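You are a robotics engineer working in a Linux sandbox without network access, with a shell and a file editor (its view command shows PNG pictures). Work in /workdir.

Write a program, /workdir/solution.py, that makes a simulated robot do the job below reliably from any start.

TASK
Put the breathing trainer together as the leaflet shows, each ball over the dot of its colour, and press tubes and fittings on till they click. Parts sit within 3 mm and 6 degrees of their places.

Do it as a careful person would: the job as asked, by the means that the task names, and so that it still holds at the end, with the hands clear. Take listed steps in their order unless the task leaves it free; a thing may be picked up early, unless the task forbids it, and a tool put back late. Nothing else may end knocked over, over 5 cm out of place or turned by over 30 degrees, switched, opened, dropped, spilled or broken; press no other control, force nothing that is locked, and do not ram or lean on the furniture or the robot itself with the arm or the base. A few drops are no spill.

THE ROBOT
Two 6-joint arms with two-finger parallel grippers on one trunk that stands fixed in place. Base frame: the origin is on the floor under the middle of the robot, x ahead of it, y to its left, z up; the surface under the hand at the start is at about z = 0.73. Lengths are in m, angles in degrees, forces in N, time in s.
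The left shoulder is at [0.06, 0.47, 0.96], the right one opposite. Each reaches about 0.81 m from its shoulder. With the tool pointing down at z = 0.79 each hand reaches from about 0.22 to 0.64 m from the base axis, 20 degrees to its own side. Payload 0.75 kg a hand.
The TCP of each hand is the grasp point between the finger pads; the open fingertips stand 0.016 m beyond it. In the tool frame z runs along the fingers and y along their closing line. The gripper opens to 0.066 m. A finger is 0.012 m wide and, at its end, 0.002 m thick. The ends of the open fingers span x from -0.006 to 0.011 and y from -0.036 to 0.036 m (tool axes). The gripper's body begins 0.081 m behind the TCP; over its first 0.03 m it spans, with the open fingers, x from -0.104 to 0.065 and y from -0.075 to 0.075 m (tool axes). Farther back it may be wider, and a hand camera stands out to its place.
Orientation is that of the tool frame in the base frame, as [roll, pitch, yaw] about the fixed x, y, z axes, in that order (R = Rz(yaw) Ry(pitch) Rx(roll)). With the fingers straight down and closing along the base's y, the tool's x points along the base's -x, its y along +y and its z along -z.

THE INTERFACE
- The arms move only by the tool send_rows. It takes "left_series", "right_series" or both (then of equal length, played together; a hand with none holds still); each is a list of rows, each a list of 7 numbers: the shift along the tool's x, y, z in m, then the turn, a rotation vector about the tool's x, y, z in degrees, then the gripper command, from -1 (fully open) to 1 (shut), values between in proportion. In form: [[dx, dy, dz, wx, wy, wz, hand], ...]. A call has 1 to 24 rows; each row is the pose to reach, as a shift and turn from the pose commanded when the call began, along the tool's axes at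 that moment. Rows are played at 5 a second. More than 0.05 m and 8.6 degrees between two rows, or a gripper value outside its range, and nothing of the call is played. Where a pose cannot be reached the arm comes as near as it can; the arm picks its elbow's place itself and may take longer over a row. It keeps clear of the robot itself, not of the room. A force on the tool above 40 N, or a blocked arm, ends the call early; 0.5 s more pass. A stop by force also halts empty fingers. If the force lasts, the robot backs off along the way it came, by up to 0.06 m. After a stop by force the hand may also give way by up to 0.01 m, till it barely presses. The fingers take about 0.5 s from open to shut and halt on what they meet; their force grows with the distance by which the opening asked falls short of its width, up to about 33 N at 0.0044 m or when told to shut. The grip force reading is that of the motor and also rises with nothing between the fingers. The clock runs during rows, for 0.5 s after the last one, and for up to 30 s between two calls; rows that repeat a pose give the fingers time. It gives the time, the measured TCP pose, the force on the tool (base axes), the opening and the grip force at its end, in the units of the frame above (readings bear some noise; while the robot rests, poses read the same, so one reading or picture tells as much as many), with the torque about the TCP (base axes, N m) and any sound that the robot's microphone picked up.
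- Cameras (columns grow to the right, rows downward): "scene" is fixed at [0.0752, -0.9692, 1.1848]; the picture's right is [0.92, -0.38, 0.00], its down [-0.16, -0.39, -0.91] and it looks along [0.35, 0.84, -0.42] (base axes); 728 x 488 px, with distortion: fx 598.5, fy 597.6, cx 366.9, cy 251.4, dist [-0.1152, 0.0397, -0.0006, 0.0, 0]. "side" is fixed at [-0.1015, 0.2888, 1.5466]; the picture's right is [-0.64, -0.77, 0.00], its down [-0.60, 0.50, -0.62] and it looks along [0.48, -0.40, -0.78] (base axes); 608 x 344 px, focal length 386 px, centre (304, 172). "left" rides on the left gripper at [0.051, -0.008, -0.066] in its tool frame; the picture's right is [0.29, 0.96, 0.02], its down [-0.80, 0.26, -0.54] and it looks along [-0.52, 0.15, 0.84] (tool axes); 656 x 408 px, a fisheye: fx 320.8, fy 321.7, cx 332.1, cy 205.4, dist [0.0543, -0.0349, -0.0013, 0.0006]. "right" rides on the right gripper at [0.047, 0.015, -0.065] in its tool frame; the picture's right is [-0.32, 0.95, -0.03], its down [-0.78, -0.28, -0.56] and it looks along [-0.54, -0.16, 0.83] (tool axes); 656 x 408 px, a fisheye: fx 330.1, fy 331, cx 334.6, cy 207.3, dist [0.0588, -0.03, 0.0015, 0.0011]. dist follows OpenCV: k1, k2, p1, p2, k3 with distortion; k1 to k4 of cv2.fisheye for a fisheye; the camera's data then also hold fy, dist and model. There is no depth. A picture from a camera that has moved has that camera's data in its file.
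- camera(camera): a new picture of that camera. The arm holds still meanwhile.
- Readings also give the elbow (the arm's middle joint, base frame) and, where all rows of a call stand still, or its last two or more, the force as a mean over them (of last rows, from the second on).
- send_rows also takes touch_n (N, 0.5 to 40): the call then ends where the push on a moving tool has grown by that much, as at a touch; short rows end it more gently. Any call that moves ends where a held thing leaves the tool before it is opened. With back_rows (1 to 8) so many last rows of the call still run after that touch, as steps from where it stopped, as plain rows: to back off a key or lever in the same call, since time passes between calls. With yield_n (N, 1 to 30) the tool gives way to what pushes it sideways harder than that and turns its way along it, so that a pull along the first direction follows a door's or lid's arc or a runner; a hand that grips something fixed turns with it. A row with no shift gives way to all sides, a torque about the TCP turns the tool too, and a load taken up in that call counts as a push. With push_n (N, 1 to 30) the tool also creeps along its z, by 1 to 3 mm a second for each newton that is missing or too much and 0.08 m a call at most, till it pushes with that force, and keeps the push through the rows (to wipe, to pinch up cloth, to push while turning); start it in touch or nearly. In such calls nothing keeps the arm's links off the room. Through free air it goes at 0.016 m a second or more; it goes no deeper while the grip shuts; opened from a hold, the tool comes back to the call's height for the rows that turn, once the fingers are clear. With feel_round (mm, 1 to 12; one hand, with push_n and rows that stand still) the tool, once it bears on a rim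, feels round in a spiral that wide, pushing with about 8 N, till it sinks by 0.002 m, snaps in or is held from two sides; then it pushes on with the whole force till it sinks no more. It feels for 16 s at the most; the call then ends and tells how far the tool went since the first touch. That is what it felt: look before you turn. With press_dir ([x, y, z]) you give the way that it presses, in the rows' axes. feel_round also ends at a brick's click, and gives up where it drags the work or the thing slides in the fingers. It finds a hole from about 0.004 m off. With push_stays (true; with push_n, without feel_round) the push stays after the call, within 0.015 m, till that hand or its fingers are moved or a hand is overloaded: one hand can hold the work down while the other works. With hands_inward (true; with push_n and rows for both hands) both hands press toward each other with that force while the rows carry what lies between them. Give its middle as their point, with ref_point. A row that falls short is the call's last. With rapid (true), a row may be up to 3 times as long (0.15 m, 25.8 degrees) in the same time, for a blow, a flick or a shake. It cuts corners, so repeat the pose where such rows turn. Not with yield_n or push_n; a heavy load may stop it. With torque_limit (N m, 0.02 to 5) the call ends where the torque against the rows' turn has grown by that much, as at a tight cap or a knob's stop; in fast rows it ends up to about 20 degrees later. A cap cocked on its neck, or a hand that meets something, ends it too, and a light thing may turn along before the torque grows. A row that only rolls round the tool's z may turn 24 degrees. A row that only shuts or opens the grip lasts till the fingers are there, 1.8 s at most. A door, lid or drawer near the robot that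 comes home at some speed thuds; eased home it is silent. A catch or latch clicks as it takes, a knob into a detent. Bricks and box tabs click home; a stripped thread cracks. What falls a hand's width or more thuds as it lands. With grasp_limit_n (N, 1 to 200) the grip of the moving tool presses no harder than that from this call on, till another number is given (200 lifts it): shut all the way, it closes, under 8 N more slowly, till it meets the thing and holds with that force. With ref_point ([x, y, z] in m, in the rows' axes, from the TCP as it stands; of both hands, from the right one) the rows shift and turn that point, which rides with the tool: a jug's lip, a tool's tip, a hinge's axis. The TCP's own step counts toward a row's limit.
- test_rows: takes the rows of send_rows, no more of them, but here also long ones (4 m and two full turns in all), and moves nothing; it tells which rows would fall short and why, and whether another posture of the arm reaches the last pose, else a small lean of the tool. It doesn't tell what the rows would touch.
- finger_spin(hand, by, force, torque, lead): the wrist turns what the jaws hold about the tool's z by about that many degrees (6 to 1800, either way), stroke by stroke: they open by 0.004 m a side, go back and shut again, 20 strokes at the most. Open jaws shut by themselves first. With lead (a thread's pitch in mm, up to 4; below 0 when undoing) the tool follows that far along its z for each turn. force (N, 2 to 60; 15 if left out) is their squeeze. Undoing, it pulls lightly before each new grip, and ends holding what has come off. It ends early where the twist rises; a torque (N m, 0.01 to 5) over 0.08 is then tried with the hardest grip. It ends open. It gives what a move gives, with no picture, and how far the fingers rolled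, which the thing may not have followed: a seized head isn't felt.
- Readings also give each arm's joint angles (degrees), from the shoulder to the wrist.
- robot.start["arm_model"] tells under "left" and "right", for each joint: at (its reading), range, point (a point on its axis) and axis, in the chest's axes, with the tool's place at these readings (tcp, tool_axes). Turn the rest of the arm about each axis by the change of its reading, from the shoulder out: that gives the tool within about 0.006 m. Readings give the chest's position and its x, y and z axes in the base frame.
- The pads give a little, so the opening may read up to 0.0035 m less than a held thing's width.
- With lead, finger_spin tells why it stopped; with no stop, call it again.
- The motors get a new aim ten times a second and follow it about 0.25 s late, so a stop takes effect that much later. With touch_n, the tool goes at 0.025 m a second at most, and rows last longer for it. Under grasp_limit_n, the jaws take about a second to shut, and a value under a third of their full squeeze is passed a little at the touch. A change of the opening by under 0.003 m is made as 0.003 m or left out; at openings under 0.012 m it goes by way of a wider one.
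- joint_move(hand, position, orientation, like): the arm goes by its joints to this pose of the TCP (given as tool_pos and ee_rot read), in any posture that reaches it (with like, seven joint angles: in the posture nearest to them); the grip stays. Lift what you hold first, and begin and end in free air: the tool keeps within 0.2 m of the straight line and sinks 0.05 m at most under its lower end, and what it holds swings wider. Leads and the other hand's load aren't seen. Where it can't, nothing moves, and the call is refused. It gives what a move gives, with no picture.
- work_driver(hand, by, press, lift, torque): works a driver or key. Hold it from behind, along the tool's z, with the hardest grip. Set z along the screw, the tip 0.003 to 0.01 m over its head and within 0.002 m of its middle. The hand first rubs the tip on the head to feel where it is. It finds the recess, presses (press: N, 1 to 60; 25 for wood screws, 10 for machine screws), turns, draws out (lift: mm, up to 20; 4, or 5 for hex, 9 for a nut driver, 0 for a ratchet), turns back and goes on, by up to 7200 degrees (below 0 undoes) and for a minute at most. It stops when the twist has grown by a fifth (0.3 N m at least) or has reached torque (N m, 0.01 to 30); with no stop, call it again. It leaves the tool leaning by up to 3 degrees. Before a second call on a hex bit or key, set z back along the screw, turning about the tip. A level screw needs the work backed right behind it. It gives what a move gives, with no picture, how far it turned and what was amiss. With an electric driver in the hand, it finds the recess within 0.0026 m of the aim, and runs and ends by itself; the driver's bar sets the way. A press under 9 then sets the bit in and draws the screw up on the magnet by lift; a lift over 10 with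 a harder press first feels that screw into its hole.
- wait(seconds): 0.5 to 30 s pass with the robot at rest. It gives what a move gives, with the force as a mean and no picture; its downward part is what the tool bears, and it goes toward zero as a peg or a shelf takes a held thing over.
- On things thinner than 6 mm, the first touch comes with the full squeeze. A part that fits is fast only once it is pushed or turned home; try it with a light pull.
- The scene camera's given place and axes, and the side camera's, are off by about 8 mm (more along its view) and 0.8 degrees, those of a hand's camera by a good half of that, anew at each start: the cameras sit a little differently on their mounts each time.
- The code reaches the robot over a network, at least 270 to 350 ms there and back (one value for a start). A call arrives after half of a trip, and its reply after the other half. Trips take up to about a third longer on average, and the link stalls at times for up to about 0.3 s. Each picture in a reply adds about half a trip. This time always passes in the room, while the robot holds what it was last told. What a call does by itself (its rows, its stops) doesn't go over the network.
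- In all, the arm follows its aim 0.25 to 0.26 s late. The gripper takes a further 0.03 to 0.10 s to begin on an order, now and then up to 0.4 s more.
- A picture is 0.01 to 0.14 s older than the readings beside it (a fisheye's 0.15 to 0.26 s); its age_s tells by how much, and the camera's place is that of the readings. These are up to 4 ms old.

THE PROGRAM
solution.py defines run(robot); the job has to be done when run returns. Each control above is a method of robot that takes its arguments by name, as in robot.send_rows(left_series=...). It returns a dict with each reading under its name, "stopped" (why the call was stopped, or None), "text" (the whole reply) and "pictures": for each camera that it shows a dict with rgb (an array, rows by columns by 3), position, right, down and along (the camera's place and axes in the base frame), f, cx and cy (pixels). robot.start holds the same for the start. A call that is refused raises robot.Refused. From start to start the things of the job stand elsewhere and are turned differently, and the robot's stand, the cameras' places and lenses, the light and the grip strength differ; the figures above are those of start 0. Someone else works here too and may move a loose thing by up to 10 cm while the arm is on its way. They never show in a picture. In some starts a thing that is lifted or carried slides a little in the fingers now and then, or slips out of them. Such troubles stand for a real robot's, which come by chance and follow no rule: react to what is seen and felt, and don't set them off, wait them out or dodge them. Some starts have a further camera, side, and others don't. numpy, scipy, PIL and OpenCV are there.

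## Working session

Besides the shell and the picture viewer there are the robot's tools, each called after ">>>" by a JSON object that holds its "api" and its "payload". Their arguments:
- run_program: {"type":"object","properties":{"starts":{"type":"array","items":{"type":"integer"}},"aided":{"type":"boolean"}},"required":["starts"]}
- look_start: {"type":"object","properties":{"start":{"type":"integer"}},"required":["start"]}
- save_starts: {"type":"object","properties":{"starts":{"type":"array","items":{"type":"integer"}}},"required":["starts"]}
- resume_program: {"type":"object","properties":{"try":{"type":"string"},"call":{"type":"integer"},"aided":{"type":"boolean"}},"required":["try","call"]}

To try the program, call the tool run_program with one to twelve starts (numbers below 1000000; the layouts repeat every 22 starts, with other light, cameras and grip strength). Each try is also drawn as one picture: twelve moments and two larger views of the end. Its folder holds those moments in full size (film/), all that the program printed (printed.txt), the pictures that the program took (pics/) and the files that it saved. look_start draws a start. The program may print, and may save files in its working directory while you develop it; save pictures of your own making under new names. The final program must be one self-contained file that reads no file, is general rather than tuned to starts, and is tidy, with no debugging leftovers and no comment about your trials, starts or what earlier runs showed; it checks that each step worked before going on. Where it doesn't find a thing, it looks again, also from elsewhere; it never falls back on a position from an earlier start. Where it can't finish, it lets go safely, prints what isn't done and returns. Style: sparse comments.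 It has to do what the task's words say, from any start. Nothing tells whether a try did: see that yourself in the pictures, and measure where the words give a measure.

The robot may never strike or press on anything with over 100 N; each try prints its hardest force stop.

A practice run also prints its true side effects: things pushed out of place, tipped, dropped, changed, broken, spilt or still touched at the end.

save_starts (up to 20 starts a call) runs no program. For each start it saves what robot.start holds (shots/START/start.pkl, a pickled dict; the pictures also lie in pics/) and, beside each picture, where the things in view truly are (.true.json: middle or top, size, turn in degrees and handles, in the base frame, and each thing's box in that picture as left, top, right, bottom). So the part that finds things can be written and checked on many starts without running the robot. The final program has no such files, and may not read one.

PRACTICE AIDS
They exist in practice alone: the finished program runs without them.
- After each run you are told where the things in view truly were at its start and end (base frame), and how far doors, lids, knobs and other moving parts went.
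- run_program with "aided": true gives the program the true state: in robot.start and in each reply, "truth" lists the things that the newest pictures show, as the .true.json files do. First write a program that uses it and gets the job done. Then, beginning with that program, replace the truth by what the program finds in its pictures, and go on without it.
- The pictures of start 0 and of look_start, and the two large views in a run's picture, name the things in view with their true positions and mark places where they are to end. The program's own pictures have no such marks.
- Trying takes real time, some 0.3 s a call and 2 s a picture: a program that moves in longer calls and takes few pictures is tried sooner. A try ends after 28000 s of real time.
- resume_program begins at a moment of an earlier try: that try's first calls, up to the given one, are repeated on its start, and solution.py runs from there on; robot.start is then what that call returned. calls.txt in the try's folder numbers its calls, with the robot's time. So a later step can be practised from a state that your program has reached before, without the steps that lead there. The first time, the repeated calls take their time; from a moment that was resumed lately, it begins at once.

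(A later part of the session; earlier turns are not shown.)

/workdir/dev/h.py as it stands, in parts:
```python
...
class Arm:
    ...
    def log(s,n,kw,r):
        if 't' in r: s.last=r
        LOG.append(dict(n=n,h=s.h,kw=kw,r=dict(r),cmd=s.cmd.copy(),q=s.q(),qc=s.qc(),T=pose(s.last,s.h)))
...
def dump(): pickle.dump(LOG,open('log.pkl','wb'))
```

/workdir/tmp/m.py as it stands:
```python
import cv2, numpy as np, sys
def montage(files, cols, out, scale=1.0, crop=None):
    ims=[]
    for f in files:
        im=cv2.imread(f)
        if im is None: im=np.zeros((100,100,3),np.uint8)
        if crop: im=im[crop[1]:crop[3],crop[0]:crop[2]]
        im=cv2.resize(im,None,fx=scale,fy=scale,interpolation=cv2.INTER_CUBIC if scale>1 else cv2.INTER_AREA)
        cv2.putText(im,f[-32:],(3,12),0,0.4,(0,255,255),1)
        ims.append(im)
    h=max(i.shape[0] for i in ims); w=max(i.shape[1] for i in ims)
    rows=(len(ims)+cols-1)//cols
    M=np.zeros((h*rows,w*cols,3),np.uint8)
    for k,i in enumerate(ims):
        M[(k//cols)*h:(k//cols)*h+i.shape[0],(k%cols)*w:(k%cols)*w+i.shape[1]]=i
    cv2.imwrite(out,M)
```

>>> {"api": "run_program", "payload": {"starts": [3,8], "aided": true}}

```text
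start 3: the program ran to its end; ended at 162 s after 114 calls; force stops 0; side effects: none; picture: runs/007_start3/film.png
truly, at the start (base frame, m): breathing trainer base middle [0.418, -0.069, 0.785], turned 171.0 degrees; ball seat middle [0.42, 0.168, 0.746], turned -87.0 degrees; red ball middle [0.409, 0.236, 0.741], turned -117.0 degrees; ball seat middle [0.484, 0.188, 0.746], turned -76.0 degrees; yellow ball middle [0.36, 0.063, 0.747], turned 55.0 degrees; ball seat middle [0.463, 0.023, 0.74], turned -38.0 degrees; green ball middle [0.33, 0.136, 0.741], turned -149.0 degrees; clear tube middle [0.449, 0.132, 0.751], turned 24.0 degrees; clear tube middle [0.553, 0.138, 0.782], turned -30.0 degrees; clear tube middle [0.644, 0.211, 0.746], turned -19.0 degrees; trainer head middle [0.531, -0.302, 0.747], turned 106.0 degrees; round filter middle [0.392, -0.38, 0.753], turned 166.0 degrees; ribbed neck middle [0.432, -0.462, 0.743], turned -161.0 degrees; flat mouthpiece middle [0.375, -0.247, 0.738], turned 113.0 degrees; grey fittings board middle [0.501, -0.358, 0.736], turned -96.0 degrees; white tube board middle [0.469, 0.132, 0.736], turned -86.0 degrees
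truly, at the end (base frame, m): breathing trainer base middle [0.418, -0.069, 0.785], turned 171.0 degrees; ball seat middle [0.42, 0.168, 0.746], turned -87.0 degrees; red ball middle [0.409, 0.236, 0.741], turned -117.0 degrees; ball seat middle [0.484, 0.188, 0.746], turned -76.0 degrees; yellow ball middle [0.36, 0.063, 0.747], turned 55.0 degrees; ball seat middle [0.463, 0.023, 0.74], turned -38.0 degrees; green ball middle [0.33, 0.136, 0.741], turned -149.0 degrees; clear tube middle [0.449, 0.132, 0.751], turned 24.0 degrees; clear tube middle [0.553, 0.138, 0.782], turned -30.0 degrees; clear tube middle [0.644, 0.211, 0.746], turned -19.0 degrees; trainer head middle [0.531, -0.302, 0.747], turned 106.0 degrees; round filter middle [0.392, -0.38, 0.753], turned 166.0 degrees; ribbed neck middle [0.432, -0.462, 0.743], turned -161.0 degrees; flat mouthpiece middle [0.375, -0.247, 0.738], turned 113.0 degrees; grey fittings board middle [0.501, -0.358, 0.736], turned -96.0 degrees; muslin cloth middle [0.586, 0.373, 0.752], its own corners [[0.606, 0.383, 0.73], [0.578, 0.262, 0.73], [0.659, 0.327, 0.73], [0.58, 0.499, 0.73]], 25% lying open
3  0.39 -0.5 ] F [-4.0, 4.7, 0.8] [0.1, 0.02, -0.05] None
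 t 105.3 p [372.8  46.6 912.7] dq [ 0.19  1.96  0.25  0.02 -0.02  0.41] F [1.2, -2.9, -0.8] [-0.09, -0.05, -0.01] None
 t 107.7 p [447.6   2.1 882. ] dq [ 0.11  0.11  1.4  -0.33 -0.26  0.27] F [-4.8, 6.0, -0.2] [0.05, -0.02, 0.04] None
 t 111.0 p [315.7  29.8 907.6] dq [-0.2   1.75 -0.01 -0.36  0.4  -0.02] F [4.1, -3.9, -0.8] [0.09, 0.06, -0.08] None
 t 113.6 p [385.8  13.6 899.5] dq [-0.25  0.4   0.94  0.2  -0.36  0.39] F [-4.2, 6.5, 0.0] [-0.12, -0.02, -0.01] None
 t 115.7 p [409.7   7.8 891.4] dq [-0.15  0.56  0.5   0.11 -0.14  0.55] F [1.7, -2.3, 1.4] [0.04, 0.13, 0.04] None
 t 117.9 p [351.2  31.4 877.6] dq [-0.1   2.02  0.09  0.23  0.08 -0.07] F [3.3, -4.9, -1.1] [0.08, 0.05, 0.02] None
 t 119.7 p [321.6  41.7 891.9] dq [ 0.01  1.92 -0.    0.42  0.09 -0.37] F [3.0, -5.4, -1.1] [0.08, 0.07, 0.06] None
 t 121.9 p [394.5  37.  936.2] dq [ 0.12  0.52  0.74 -0.24  0.09  0.25] F [-3.4, 3.3, -1.0] [-0.06, -0.11, 0.02] None
 t 125.5 p [401.6 -45.5 935.2] dq [ 0.29  0.48  0.73 -0.37  0.03 -0.5 ] F [-0.9, 2.3, 0.7] [0.08, -0.03, -0.03] None
 t 128.3 p [261.1 -77.7 871. ] dq [-0.01  2.22  0.    0.43  0.19  0.04] F [1.6, -6.7, -1.9] [0.1, 0.05, 0.07] None
 t 132.5 p [423.   90.5 867.8] dq [ 0.1   2.04  0.2  -0.16 -0.16  0.32] F [4.0, -2.9, -1.5] [-0.03, -0.12, 0.03] None
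 t 135.7 p [361.8 -14.3 945.2] dq [-0.12  0.25  1.21 -0.16 -0.44 -0.29] F [-3.5, 4.7, -0.7] [-0.06, -0.14, 0.05] None
 t 138.7 p [418.1  31.3 937.5] dq [-0.23  0.64  0.52  0.31  0.    0.12] F [0.2, -0.5, 0.3] [0.04, 0.1, 0.01] None
 t 141.0 p [363.7   0.2 871.3] dq [-0.24  2.28  0.16  0.16  0.04 -0.46] F [4.9, -7.8, -0.7] [0.12, 0.01, 0.01] None
 t 143.0 p [376.   44.1 903.3] dq [-0.07  2.3  -0.4   0.05  0.58  0.17] F [4.4, -6.8, 0.0] [0.12, 0.04, 0.0] None
 t 146.2 p [309.3 -85.5 924.4] dq [-0.11  0.46  0.93 -0.08  0.04  0.09] F [-2.9, 7.3, -1.3] [0.05, 0.02, 0.0] None
 t 148.7 p [299.   14.2 890.8] dq [ 0.22  2.17 -0.24  0.45  0.44  0.08] F [1.4, -5.8, -1.1] [0.11, 0.08, 0.08] None
 t 150.6 p [310.5  26.8 876.1] dq [ 0.07  1.95 -0.1  -0.27  0.44 -0.04] F [2.6, -5.1, -1.3] [0.11, 0.0, 0.0] None
 t 153.9 p [446.3 -12.3 893.4] dq [ 0.16  0.67  0.3  -0.05  0.4  -0.16] F [-5.1, 6.4, -0.4] [-0.06, -0.09, 0.01] None
 t 156.5 p [394.1  30.  902.7] dq [ 0.15  1.94  0.69 -0.1  -0.53 -0.23] F [6.0, -7.9, 0.6] [0.04, 0.01, -0.02] None
 t 158.9 p [311.5  -1.6 910.8] dq [-0.14  2.12 -0.    0.33  0.28 -0.49] F [3.3, -5.7, -0.1] [0.09, 0.05, 0.0] None

start 8: the program ran to its end; ended at 154 s after 114 calls; force stops 0; side effects: none; picture: runs/007_start8/film.png
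truly, at the start (base frame, m): breathing trainer base middle [0.375, -0.128, 0.785], turned 131.0 degrees; ball seat middle [0.257, 0.166, 0.739], turned -123.0 degrees; red ball middle [0.423, 0.181, 0.746], turned 79.0 degrees; ball seat middle [0.351, 0.196, 0.745], turned -47.0 degrees; yellow ball middle [0.304, 0.007, 0.74], turned -149.0 degrees; ball seat middle [0.396, 0.037, 0.745], turned 88.0 degrees; green ball middle [0.407, 0.228, 0.74], turned 151.0 degrees; clear tube middle [0.521, 0.236, 0.746], turned 74.0 degrees; clear tube middle [0.431, 0.111, 0.751], turned 158.0 degrees; clear tube middle [0.476, 0.044, 0.782], turned 26.0 degrees; trainer head middle [0.406, -0.353, 0.746], turned 83.0 degrees; round filter middle [0.315, -0.268, 0.753], turned -124.0 degrees; ribbed neck middle [0.33, -0.355, 0.746], turned -111.0 degrees; flat mouthpiece middle [0.251, -0.404, 0.746], turned 84.0 degrees; white tube board middle [0.399, 0.117, 0.736], turned -97.0 degrees; grey fittings board middle [0.34, -0.35, 0.735], turned -97.0 degrees
truly, at the end (base frame, m): breathing trainer base middle [0.375, -0.128, 0.785], turned 131.0 degrees; ball seat middle [0.257, 0.166, 0.739], turned -123.0 degrees; red ball middle [0.423, 0.181, 0.746], turned 79.0 degrees; ball seat middle [0.351, 0.196, 0.745], turned -47.0 degrees; yellow ball middle [0.304, 0.007, 0.74], turned -149.0 degrees; ball seat middle [0.396, 0.037, 0.745], turned 88.0 degrees; green ball middle [0.407, 0.228, 0.74], turned 151.0 degrees; clear tube middle [0.521, 0.236, 0.746], turned 74.0 degrees; clear tube middle [0.431, 0.111, 0.751], turned 158.0 degrees; clear tube middle [0.476, 0.044, 0.782], turned 26.0 degrees; trainer head middle [0.406, -0.353, 0.746], turned 83.0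 degrees; round filter middle [0.315, -0.268, 0.753], turned -124.0 degrees; ribbed neck middle [0.33, -0.355, 0.746], turned -111.0 degrees; flat mouthpiece middle [0.251, -0.404, 0.746], turned 84.0 degrees; grey fittings board middle [0.34, -0.35, 0.735], turned -97.0 degrees; muslin cloth middle [0.55, 0.331, 0.751], its own corners [[0.572, 0.338, 0.73], [0.525, 0.223, 0.73], [0.615, 0.274, 0.73], [0.564, 0.456, 0.73]], 25% lying open
] F [-2.1, 7.3, 0.6] [0.15, 0.04, -0.03] None
 t 102.5 p [342.3  -9.  909.4] dq [ 0.09  2.15  0.17  0.21 -0.19  0.1 ] F [4.1, -6.6, -1.1] [-0.17, -0.03, 0.02] None
 t 105.0 p [280.5 -20.9 904. ] dq [ 0.24  2.01 -0.26 -1.04  0.47  0.7 ] F [2.3, -4.4, -1.6] [0.07, 0.04, -0.11] None
 t 107.7 p [318.8 -20.  888. ] dq [-0.22  0.32  0.75  0.41  0.1   0.21] F [-1.6, 5.2, -0.5] [-0.14, -0.02, -0.02] None
 t 109.5 p [289.9  -7.7 888.7] dq [-0.02  2.02  0.01  0.61  0.14 -0.61] F [2.2, -5.8, -1.0] [0.08, 0.1, 0.03] None
 t 111.7 p [363.2 -20.4 935.2] dq [ 0.03  0.34  1.04 -0.2  -0.32  0.23] F [-3.7, 6.2, 0.2] [-0.07, -0.08, -0.02] None
 t 115.7 p [ 220.1 -122.1  886.7] dq [-0.15  0.45  0.22  0.16  0.16 -0.21] F [-0.3, -0.7, 1.3] [0.09, 0.04, 0.09] None
 t 119.8 p [396.7  30.2 865.2] dq [ 0.15  2.11  0.13 -0.47 -0.26  0.1 ] F [4.3, -4.6, -2.0] [-0.06, -0.16, 0.04] None
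 t 121.9 p [342.5 -10.8 912.9] dq [-0.02  0.45  0.78  0.4  -0.02 -0.41] F [-2.4, 4.3, -0.4] [-0.1, -0.01, 0.01] None
 t 124.0 p [267.3 -31.2 887.9] dq [-0.04  2.21 -0.14  0.29  0.56 -0.25] F [1.6, -6.1, -0.4] [0.13, 0.05, 0.02] None
 t 125.9 p [277.6 -21.2 872.8] dq [ 0.01  2.08 -0.11 -0.07  0.55  0.09] F [2.2, -5.3, -0.7] [0.09, 0.02, -0.03] None
 t 127.8 p [274.1 -49.2 921. ] dq [ 0.23  0.08  1.41 -0.4  -0.6  -0.04] F [-3.0, 5.6, -0.6] [-0.08, -0.08, -0.01] None
 t 130.8 p [339.9 -39.8 913.9] dq [-0.21  2.15 -0.02  0.69  0.32 -0.  ] F [2.3, -6.1, -1.2] [0.11, 0.1, 0.1] None
 t 133.1 p [386.6  10.2 920.1] dq [ 0.07  0.39  0.82 -0.54 -0.11 -0.03] F [-3.3, 4.6, -0.5] [0.03, -0.07, -0.03] None
 t 135.3 p [344.8 -51.  928.4] dq [0.03 0.31 0.89 0.74 0.34 0.07] F [-2.7, 6.1, 0.6] [0.09, 0.11, 0.08] None
 t 137.7 p [295.7 -31.5 908.1] dq [-0.15  1.93  0.01 -0.13  0.18 -0.35] F [1.7, -3.9, -1.3] [-0.09, -0.06, -0.06] None
 t 139.7 p [360.8 -15.2 896.9] dq [-0.2   0.34  0.86 -0.63  0.36  0.29] F [-3.3, 5.5, -0.8] [0.14, 0.03, 0.01] None
 t 142.5 p [322.3 -67.4 918.9] dq [ 0.21  2.15  0.28 -0.36 -0.12 -0.33] F [4.3, -6.6, -0.7] [0.1, 0.05, -0.11] None
 t 144.8 p [318.9 -13.4 913. ] dq [-0.15  2.2   0.82  0.21 -0.21  0.26] F [0.0, -1.0, -2.7] [-0.1, -0.02, 0.06] None
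 t 146.7 p [317.5 -31.4 879.6] dq [-0.12  1.97 -0.25 -0.46  0.59  0.24] F [3.5, -6.2, -0.1] [0.15, 0.02, -0.04] None
 t 148.7 p [357.9  -5.1 876.7] dq [ 0.01  0.25  0.92 -0.69 -0.23  0.54] F [-4.3, 4.6, 0.7] [-0.02, -0.13, 0.04] None
 t 150.7 p [343.7 -12.2 931.1] dq [ 0.03  0.48  0.89  0.28 -0.2   0.25] F [-3.7, 6.0, -1.3] [-0.12, -0.03, 0.01] None
```

```bash
cd /workdir; ls runs; ls -la runs/*start3/pics | head -20; ls -la runs/*start8/pics | sed -n '12,16p'
```

```text
003_start0
004_start0
005_start0
006_start0
007_start3
007_start8
total 21892
drwxr-xr-x 2 agent agent   4096 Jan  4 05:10 .
drwxr-xr-x 4 agent agent   4096 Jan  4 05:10 ..
-rw-r--r-- 1 agent agent    273 Jan  1  1970 000_left.json
-rw-r--r-- 1 agent agent 367371 Jan  1  1970 000_left.png
-rw-r--r-- 1 agent agent    276 Jan  1  1970 000_right.json
-rw-r--r-- 1 agent agent 384154 Jan  1  1970 000_right.png
-rw-r--r-- 1 agent agent    276 Jan  1  1970 000_scene.json
-rw-r--r-- 1 agent agent 498646 Jan  1  1970 000_scene.png
-rw-r--r-- 1 agent agent    197 Jan  1  1970 000_side.json
-rw-r--r-- 1 agent agent 378349 Jan  1  1970 000_side.png
-rw-r--r-- 1 agent agent    275 Jan  1  1970 004_right.json
-rw-r--r-- 1 agent agent 386592 Jan  1  1970 004_right.png
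-rw-r--r-- 1 agent agent    274 Jan  1  1970 007_right.json
-rw-r--r-- 1 agent agent 385976 Jan  1  1970 007_right.png
-rw-r--r-- 1 agent agent    276 Jan  1  1970 009_right.json
-rw-r--r-- 1 agent agent 386588 Jan  1  1970 009_right.png
-rw-r--r-- 1 agent agent    275 Jan  1  1970 012_right.json
-rw-r--r-- 1 agent agent 382483 Jan  1  1970 012_right.png
-rw-r--r-- 1 agent agent    273 Jan  1  1970 014_right.json
-rw-r--r-- 1 agent agent    276 Jan  1  1970 005_right.json
-rw-r--r-- 1 agent agent 386692 Jan  1  1970 005_right.png
-rw-r--r-- 1 agent agent    275 Jan  1  1970 007_right.json
-rw-r--r-- 1 agent agent 383402 Jan  1  1970 007_right.png
-rw-r--r-- 1 agent agent    274 Jan  1  1970 009_right.json
```

```bash
cd /workdir/tmp; python3 -c "
from m import *
import glob
f=sorted(glob.glob('../runs/007_start3/pics/*left.png'))[6:]
montage(f[:12],3,'a.png',0.8)
"
```

```text
(no output)
```

View /workdir/tmp/a.png

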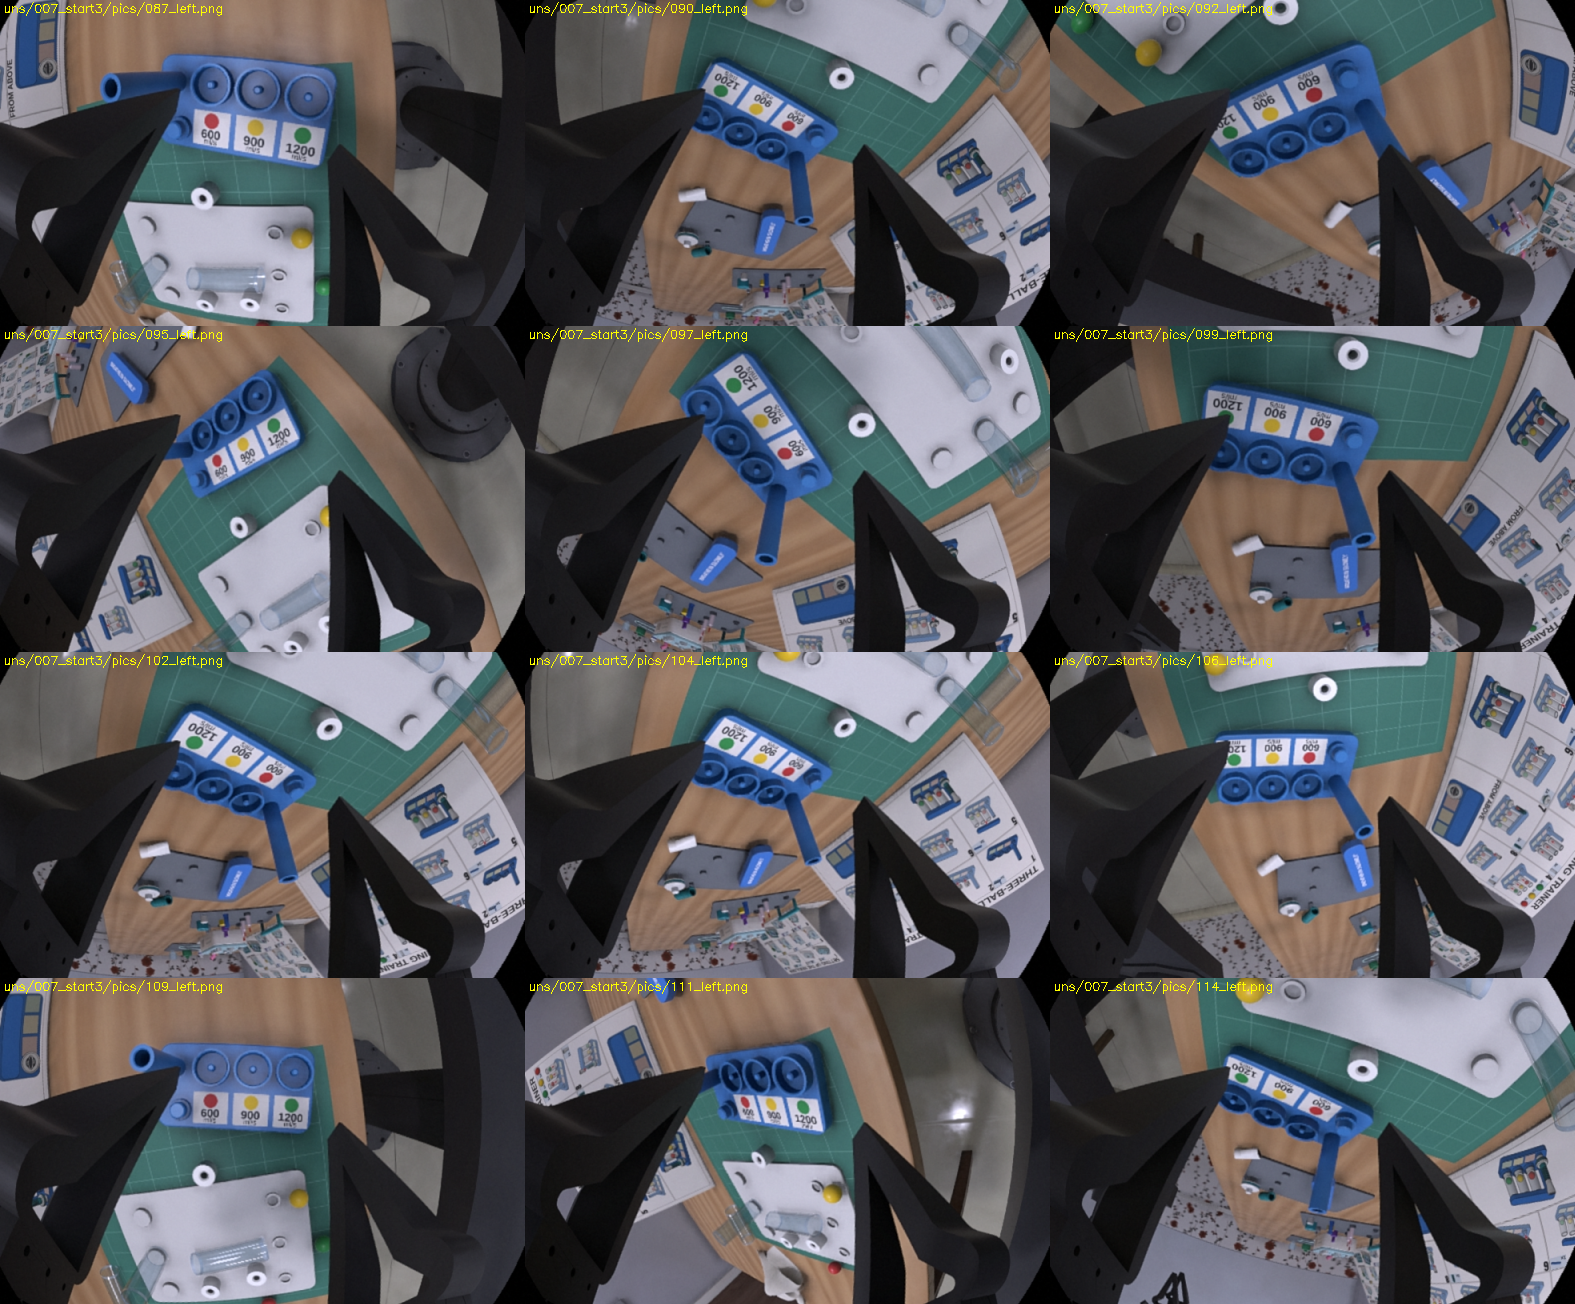

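```bash
cd /workdir/dev; cat > v0.py <<'E'
import numpy as np, cv2, pickle, json
from scipy.spatial.transform import Rotation as Rot
from scipy.optimize import least_squares
np.set_printoptions(precision=2,suppress=True,linewidth=200)
def TT(p,R):
    T=np.eye(4);T[:3,:3]=R;T[:3,3]=p;return T
def ex(x): return TT(x[:3],Rot.from_rotvec(x[3:6]).as_matrix())
def lg(T): return np.r_[T[:3,3],Rot.from_matrix(T[:3,:3]).as_rotvec()]
def ap(T,P): return P@T[:3,:3].T+T[:3,3]
inv=np.linalg.inv
class View:
    def __init__(s,p):
        s.rgb=p['rgb']; s.f=np.array([p['f'],p.get('fy',p['f'])]); s.c=np.array([p['cx'],p['cy']]); s.k=np.array(p.get('dist',[0]*5),float); s.fish=p.get('model')=='fisheye'
        s.T=TT(p['position'],Rot.from_matrix(np.array([p['right'],p['down'],p['along']]).T).as_matrix())
    def proj(s,P):
        x,y,z=P[...,0],P[...,1],P[...,2]; r=np.hypot(x,y)+1e-12
        if s.fish:
            t=np.arctan2(r,z); t2=t*t; k=s.k; g=t*(1+t2*(k[0]+t2*(k[1]+t2*(k[2]+t2*k[3]))))/r
        else:
            t2=(r/z)**2; g=(1+t2*(s.k[0]+t2*s.k[1]))/z
        return np.stack([x*g,y*g],-1)*s.f+s.c
    def rays(s,uv):
        m=(np.asarray(uv,float)-s.c)/s.f; r=np.hypot(m[...,0],m[...,1])+1e-12; t=r.copy(); k=s.k
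        for _ in range(12):
            t2=t*t; t=r/(1+t2*(k[0]+t2*(k[1]+(t2*(k[2]+t2*k[3]) if s.fish else 0))))
        if not s.fish: t=np.arctan(t)
        return np.concatenate([m*(np.sin(t)/r)[...,None],np.cos(t)[...,None]],-1)
def loadv(path):
    p=json.load(open(path+'.json')); p['rgb']=cv2.imread(path+'.png')[...,::-1].copy(); return View(p)
E
cat > b1.py <<'E'
from v0 import *
P='../runs/003_start0/pics/'
obs={'015':((918,0),dict(g=(1438,107),y=(1477,197),r=(1514,288),p2=(1363,139),p1=(1403,231),p0=(1441,320),post=(1472,515),sp=(1567,354),l0=(1402,81),l1=(1470,48),l2=(1508,122),l3=(1435,155))),
'017':((0,571),dict(g=(524,701),y=(573,825),r=(607,917),p2=(408,763),p1=(474,877),p0=(521,963),sp=(656,989),l0=(466,652),l1=(585,606),l2=(626,729),l3=(516,775))),
'020':((918,571),dict(y=(1484,933),r=(1368,976),g=(1602,887),p1=(1453,872),p0=(1319,923),sp=(1305,1050))),
'022':((0,1142),dict(p2=(649,1274),p1=(494,1336),p0=(349,1400),sp=(348,1497))),
'013':((0,0),dict(p2=(408,40),p1=(450,120),p0=(487,195),y=(516,88),r=(548,165),post=(529,364),sp=(592,221)))}
V={k:loadv(P+k+'_right') for k in obs}
B=TT([0.386,-0.19,0.73],Rot.from_euler('z',-176,degrees=True).as_matrix())
def pts(m):
    x1,dx,yd,yp,zp,px,pz,sx,sy,sz,lw,l0,l1=m; z=0.014
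    d=dict(post=(px,yp,pz),sp=(sx,sy,sz),l0=(x1+dx+lw,l0,z),l1=(x1+dx+lw,l1,z),l2=(x1+dx-lw,l1,z),l3=(x1+dx-lw,l0,z))
    for i,c in enumerate('ryg'): d[c]=(x1+(i-1)*dx,yd,z); d['p%d'%i]=(x1+(i-1)*dx,yp,zp)
    return d
m0=np.array([.018,.041,-.012,.022,.027,-.062,.11,-.06,-.025,.035,.018,-.002,-.04])
def res(x):
    d=pts(x[:13]); r=[(x[:13]-m0)*np.array([100,3000,10,100]+[10]*9)]
    for i,(k,(o,O)) in enumerate(obs.items()):
        T=inv(V[k].T@ex(x[13+6*i:19+6*i]))@B
        for n,uv in O.items(): r.append(V[k].proj(ap(T,np.array(d[n])))-((np.array(uv)-o+.5)/1.4-.5))
        r.append(x[13+6*i:19+6*i]*[30,30,30,5,5,5])
    return np.concatenate(r)
s=least_squares(res,np.r_[m0,np.zeros(30)]); print(s.x[:13]*1000, np.sqrt(np.mean(s.fun**2)))
ims=[]
for i,k in enumerate(obs):
    x=s.x[13+6*i:19+6*i]; print(k,x[:3]*1000,np.degrees(x[3:]))
    T=inv(V[k].T@ex(x))@B
    if k in('015','017'):
        X,Y=np.meshgrid(np.arange(-100,100,.2),np.arange(60,-60,-.2)); uv=V[k].proj(ap(T,np.stack([X,Y,X*0+14],-1)/1000)).astype('f')
        im=cv2.remap(V[k].rgb,uv[...,0],uv[...,1],cv2.INTER_CUBIC)[...,::-1].copy()
        for a in range(0,1000,50): cv2.line(im,(a,0),(a,8),(0,255,255)); cv2.putText(im,str(a//5-100),(a-8,20),0,.35,(0,255,255))
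        for a in range(0,600,50): cv2.line(im,(0,a),(8,a),(0,255,255)); cv2.putText(im,str(60-a//5),(10,a+4),0,.35,(0,255,255))
        ims.append(im)
cv2.imwrite('../tmp/a.png',np.vstack(ims))
E
python3 b1.py
```

```text
[ 19.74  41.04 -12.21  21.04  21.11 -61.96  99.11 -51.16 -21.91  29.41  17.91  -3.14 -35.79] 0.4661142167368209
015 [ 1.9   4.21 20.49] [ 0.38 -4.39  1.52]
017 [-8.12 -1.3  19.36] [-0.8   0.26  1.92]
020 [-1.88 -7.81 14.36] [-0.51 -0.5   1.78]
022 [ -1.75 -14.7   13.42] [-3.17  2.01  3.36]
013 [ 0.53 -5.82 20.39] [-1.74 -3.36  1.1 ]
```

View /workdir/tmp/a.png

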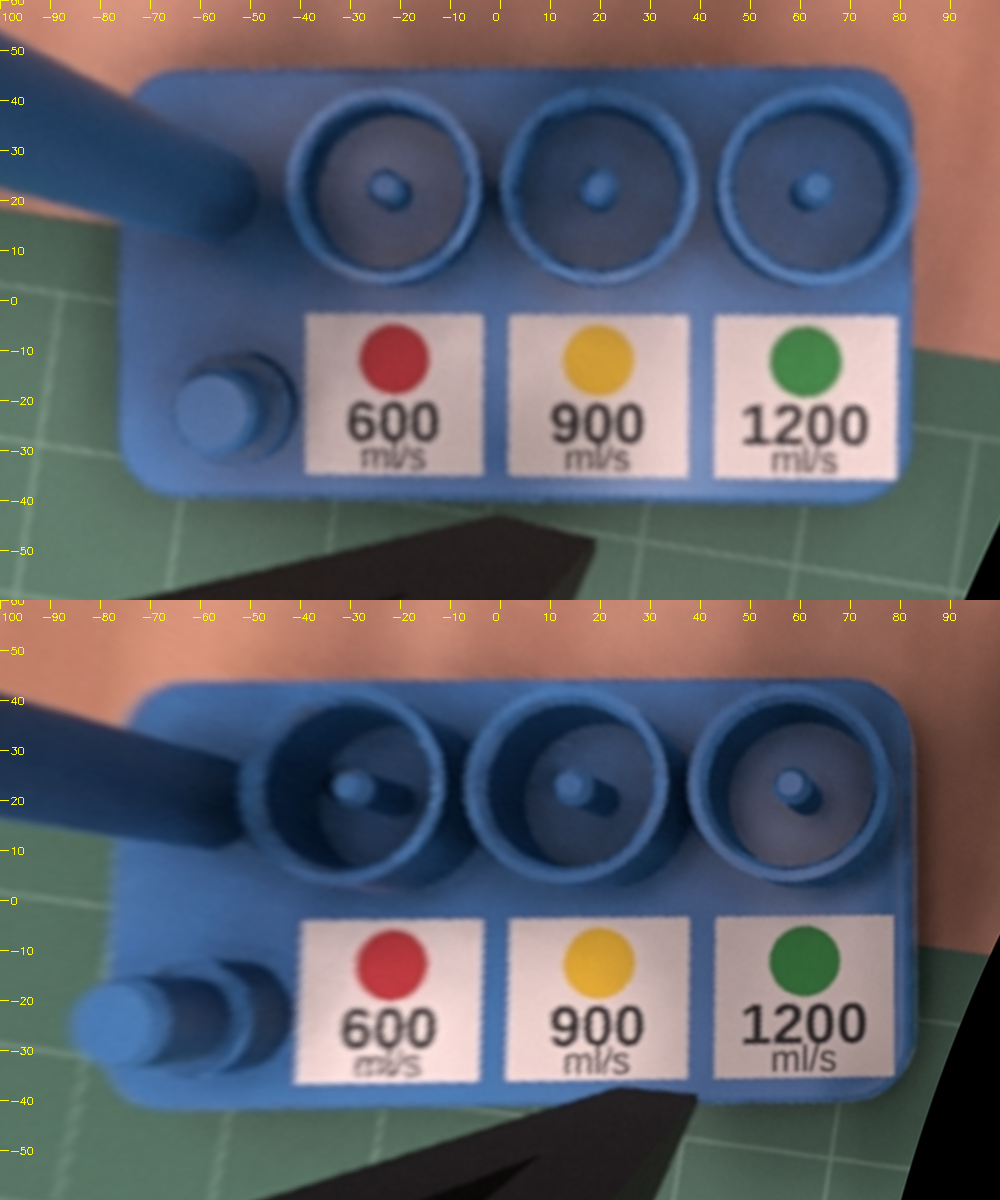

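```bash
cd /workdir/dev; cat > b2.py <<'E'
from v0 import *
import sys,glob
names='L W rc t x1 dx yc Ro Ri zc rp zp px pz pR pr sx sy sz sr sz1 sR lw l0 l1 yd rd'.split()
M0=dict(zip(names,[168,91,12,15,17.2,43,19.5,19.7,16.6,26,3.5,26,-64,110,9.5,6,-57,-26.5,35,8,22,11,18.8,-6.5,-40.7,-16,7.3]))
def circ(x,y,z,r,n,sg=1):
    a=np.arange(n)*2*np.pi/n; o=np.stack([np.cos(a),np.sin(a),0*a],1)
    return np.array([x,y,z])+r*o, np.stack([-o[:,1],o[:,0],0*a],1), sg*o
def seg(a,b,o,n):
    a=np.array(a,float);b=np.array(b,float); u=((np.arange(n)+1)/(n+1))[:,None]
    return a+(b-a)*u, np.tile((b-a)/np.linalg.norm(b-a),(n,1)), np.tile(np.array(o,float),(n,1))
def model(m,C):
    g=type('M',(),m); E=[]
    def add(c,f,vis=None,own=-1): E.append((*c,[f]*len(c[0]),np.ones(len(c[0]),bool) if vis is None else vis,[own]*len(c[0])))
    for i in range(3):
        x=g.x1+(i-1)*g.dx
        add(circ(x,g.yd,g.t,g.rd,12),'dot')
        for sg,y in((1,g.l0),(-1,g.l1)): add(seg((x-g.lw,y,g.t),(x+g.lw,y,g.t),(0,sg,0),8),'white')
        for sg in(1,-1): add(seg((x+sg*g.lw,g.l0,g.t),(x+sg*g.lw,g.l1,g.t),(sg,0,0),7),'white')
        for r,sg in((g.Ro,1),(g.Ri,-1)):
            c=circ(x,g.yc,g.zc,r,24,sg); d=C-c[0]; d/=np.linalg.norm(d,axis=1)[:,None]
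            add(c,'lum',(c[2]*d).sum(1)>0.1,i)
        c=circ(x,g.yc,g.zp,g.rp,8); d=C-c[0]; d/=np.linalg.norm(d,axis=1)[:,None]; add(c,'lum',(c[2]*d).sum(1)>0.1,i)
    c=circ(g.px,g.yc,g.pz,g.pr,12,-1); add(c,'lum',None,3)
    c=circ(g.px,g.yc,g.pz,g.pR,16); add(c,'blue',(c[2]*(C-c[0])).sum(1)<0,3)
    for z,r,k in((g.sz,g.sr,4),(g.sz1,g.sR,5)):
        c=circ(g.sx,g.sy,z,r,16); d=C-c[0]; d/=np.linalg.norm(d,axis=1)[:,None]; add(c,'lum',(c[2]*d).sum(1)>0.1,k)
    d=C[:2]-[g.px,g.yc]; a0=np.arctan2(d[1],d[0]); da=np.arccos(min(1,g.pR/np.hypot(*d)))
    for a in(a0+da,a0-da):
        o=np.array([np.cos(a),np.sin(a),0]); p=np.array([g.px,g.yc,0])+g.pR*o; add(seg(p+[0,0,30],p+[0,0,g.pz],o,12),'blue',None,3)
    out=[]
    for sg in(1,-1):
        out.append(seg((-g.L/2+g.rc,sg*g.W/2,0),(g.L/2-g.rc,sg*g.W/2,0),(0,sg,0),20)); out.append(seg((sg*g.L/2,-g.W/2+g.rc,0),(sg*g.L/2,g.W/2-g.rc,0),(sg,0,0),10))
        for s2 in(1,-1):
            c=circ(sg*(g.L/2-g.rc),s2*(g.W/2-g.rc),0,g.rc,16); k=(c[2][:,0]*sg>.1)&(c[2][:,1]*s2>.1); out.append([a[k] for a in c])
    for c in out:
        add(c,'blue',(c[2]*(C-c[0])).sum(1)>0); c=(c[0]+[0,0,g.t],c[1],c[2]); add(c,'blue',(c[2]*(C-c[0])).sum(1)<0)
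    P,Tn,O,F,V,own=[np.concatenate([e[k] for e in E]) for k in range(6)]
    cyl=[(g.x1+(i-1)*g.dx,g.yc,g.zc,g.Ro) for i in range(3)]+[(g.px,g.yc,g.pz,g.pR),(g.sx,g.sy,g.sz,g.sr),(g.sx,g.sy,g.sz1,g.sR)]
    D=C-P
    for k,(x,y,z,r) in enumerate(cyl):
        u=np.clip((((x,y)-P[:,:2])*D[:,:2]).sum(1)/(D[:,:2]**2).sum(1),0,np.maximum(0,(z-P[:,2])/D[:,2]))
        V&=~((np.hypot(*(P[:,:2]+u[:,None]*D[:,:2]-(x,y)).T)<r+1.0)&(own!=k)&(P[:,2]<z-.5))
    return P/1000,Tn,O,F,V
def feats(v):
    I=cv2.GaussianBlur(v.rgb.astype('f'),(0,0),0.7); R,G,B=I[...,0],I[...,1],I[...,2]; S=R+G+B+20
    v.I=I; v.F={'lum':np.log(S)/0.15,'blue':(B-np.maximum(R,G*.9))/S/0.08,'white':np.log(R+10)/0.5,'dot':-np.log(B+10)/0.5}
    v.dark=cv2.dilate(cv2.morphologyEx((I.max(2)<48).astype('u1'),cv2.MORPH_OPEN,np.ones((5,5))),np.ones((7,7)))
def measure(v,T,P,Tn,O,F,R):
    uv=v.proj(ap(T,P)); t=v.proj(ap(T,P+Tn*1e-4))-uv; o=v.proj(ap(T,P+O*1e-4))-uv
    n=np.stack([t[:,1],-t[:,0]],1); n/=np.linalg.norm(n,axis=1)[:,None]; n*=np.sign((n*o).sum(1))[:,None]
    s=np.arange(-R-2,R+2.01,.5); X=(uv[:,None]+s[None,:,None]*n[:,None]).astype('f')
    I=cv2.remap(v.I,X[...,0],X[...,1],cv2.INTER_LINEAR); mag=np.linalg.norm(I[:,2:]-I[:,:-2],axis=2)[:,2:-2]
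    st=np.zeros_like(mag)
    for f in set(F):
        k=F==f; p=cv2.remap(v.F[f],X[k,:,0],X[k,:,1],cv2.INTER_LINEAR); st[k]=p[:,:-6]-p[:,6:]
    s=s[3:-3]; ok=cv2.remap(1-v.dark,X[...,0],X[...,1],cv2.INTER_NEAREST)[:,3:-3]
    pk=(mag[:,1:-1]>=mag[:,2:])&(mag[:,1:-1]>mag[:,:-2])
    sc=pk*np.tanh(np.maximum(st[:,1:-1],0))*np.exp(-.5*(s[1:-1]/R)**2)*ok[:,1:-1]
    j=sc.argmax(1); i=np.arange(len(j)); a,b,c=mag[i,j],mag[i,j+1],mag[i,j+2]
    d=s[j+1]+.25*(a-c)/np.minimum(a-2*b+c,-1e-6)
    w=sc[i,j]; w[w<0.25]=0
    return uv+d[:,None]*n,n,w
def fitpose(v,T,m,Rs=(8,5,3,2,2)):
    for R in Rs:
        P,Tn,O,F,V=model(m,inv(T)[:3,3]*1000); P,Tn,O,F=P[V],Tn[V],O[V],F[V]
        q,n,w=measure(v,T,P,Tn,O,F,R); k=w>0
        s=least_squares(lambda x:((v.proj(ap(T@ex(x),P[k]))-q[k])*n[k]).sum(1)*w[k],np.zeros(6),loss='cauchy',f_scale=R/4,max_nfev=10); T=T@ex(s.x)
    return T,(np.abs(s.fun/w[k])<0.7).sum(),V.sum()
def dots(v):
    hsv=cv2.cvtColor(v.rgb,cv2.COLOR_RGB2HSV).astype(int); H,S,Vv=hsv[...,0],hsv[...,1],hsv[...,2]; out=[]
    for k in (((H<6)|(H>168))&(S>140)&(Vv>70),(H>15)&(H<32)&(S>150)&(Vv>90),(H>48)&(H<74)&(S>100)&(Vv>50)):
        n,l,st,c=cv2.connectedComponentsWithStats(cv2.morphologyEx(k.astype('u1'),cv2.MORPH_OPEN,np.ones((3,3)))); out.append([c[i] for i in range(1,n) if 25<st[i,4]<2500])
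    return out
def init(v,B,m):
    T=inv(v.T)@B; D=np.array([[m['x1']+(i-1)*m['dx'],m['yd'],m['t']] for i in range(3)])/1000; uv=v.proj(ap(T,D)); C=dots(v); best=None
    for i in range(3):
        for c in C[i]:
            o=c-uv[i]
            if np.hypot(*o)>70: continue
            pr=[(j,min(C[j],key=lambda c2:np.hypot(*(c2-uv[j]-o)))) for j in range(3) if C[j]]; pr=[(j,c2) for j,c2 in pr if np.hypot(*(c2-uv[j]-o))<16]
            if len(pr)>1 and(best is None or len(pr)>len(best)): best=pr
    if best is None: return None
    s=least_squares(lambda x:np.r_[np.concatenate([v.proj(ap(ex(x)@T,D[j]))-c for j,c in best]),x*[100,100,100,15,15,15]],np.zeros(6)); return ex(s.x)@T
def draw(v,T,m,k=3):
    im=cv2.resize(v.rgb[...,::-1],None,fx=k,fy=k,interpolation=cv2.INTER_CUBIC); P,_,_,_,V=model(m,inv(T)[:3,3]*1000)
    for u in v.proj(ap(T,P[V])): cv2.circle(im,tuple(int(round(a)) for a in (u+.5)*k-.5),1,(0,255,255),-1)
    return im
if __name__=='__main__':
    D=[]
    for run,p,yaw in(('003_start0',[0.386,-0.19,0.73],-176),('007_start3',[0.418,-0.069,0.73],171)):
        B=TT(p,Rot.from_euler('z',yaw,degrees=True).as_matrix())
        for f in sorted(glob.glob('../runs/%s/pics/*t.png'%run))[2:]:
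            v=loadv(f[:-4]); feats(v); T=init(v,B,M0)
            if T is None: continue
            T,n,N=fitpose(v,T,M0)
            if n>150: D.append([v,T,f])
    print(len(D)); m=dict(M0); free=names[1:]
    for it in range(5):
        H=np.eye(len(free))*.3; g=np.zeros(len(free)); tot=0
        for d in D:
            v=d[0]; T,n,N=fitpose(v,d[1],m,(4,2) if it<3 else (2,)); d[1]=T; tot+=n; C=inv(T)[:3,3]*1000
            P,Tn,O,F,V=model(m,C); q,nn,w=measure(v,T,P[V],Tn[V],O[V],F[V],4 if it<3 else 2)
            f=lambda T,P:((v.proj(ap(T,P[V]))-q)*nn).sum(1); r=f(T,P); w=w**2/(1+(r/(1.5 if it<2 else .6))**2)
            Jp=np.array([(f(T@ex(e*1e-5),P)-r)/1e-5 for e in np.eye(6)]).T; Jm=np.array([(f(T,model({**m,k:m[k]+.01},C)[0])-r)/.01 for k in free]).T
            A=inv(Jp.T@(w[:,None]*Jp)); Jm=Jm-Jp@A@(Jp.T@(w[:,None]*Jm)); H+=Jm.T@(w[:,None]*Jm); g+=Jm.T@(w*r)
        for k,x in zip(free,np.linalg.solve(H,g)): m[k]-=x
        print(tot)
    print({k:round(float(x),2) for k,x in m.items()}); pickle.dump(m,open('base_m.pkl','wb'))
    cv2.imwrite('../tmp/a.png',np.vstack([draw(d[0],d[1],m,2) for d in D if '017_right' in d[2] or '022_right' in d[2]][:2]))
E
time python3 b2.py
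```

```text
58
12291
14916
15129
15140
15150
{'L': 168.0, 'W': 90.89, 'rc': 12.95, 't': 15.34, 'x1': 18.7, 'dx': 43.34, 'yc': 18.74, 'Ro': 19.34, 'Ri': 16.54, 'zc': 25.49, 'rp': 1.96, 'zp': 22.34, 'px': -64.33, 'pz': 109.38, 'pR': 10.04, 'pr': 6.13, 'sx': -56.63, 'sy': -26.71, 'sz': 30.22, 'sr': 6.81, 'sz1': 21.34, 'sR': 11.2, 'lw': 19.03, 'l0': -6.45, 'l1': -40.87, 'yd': -16.16, 'rd': 7.32}
real	0m24.876s
user	0m22.554s
sys	0m0.807s
```

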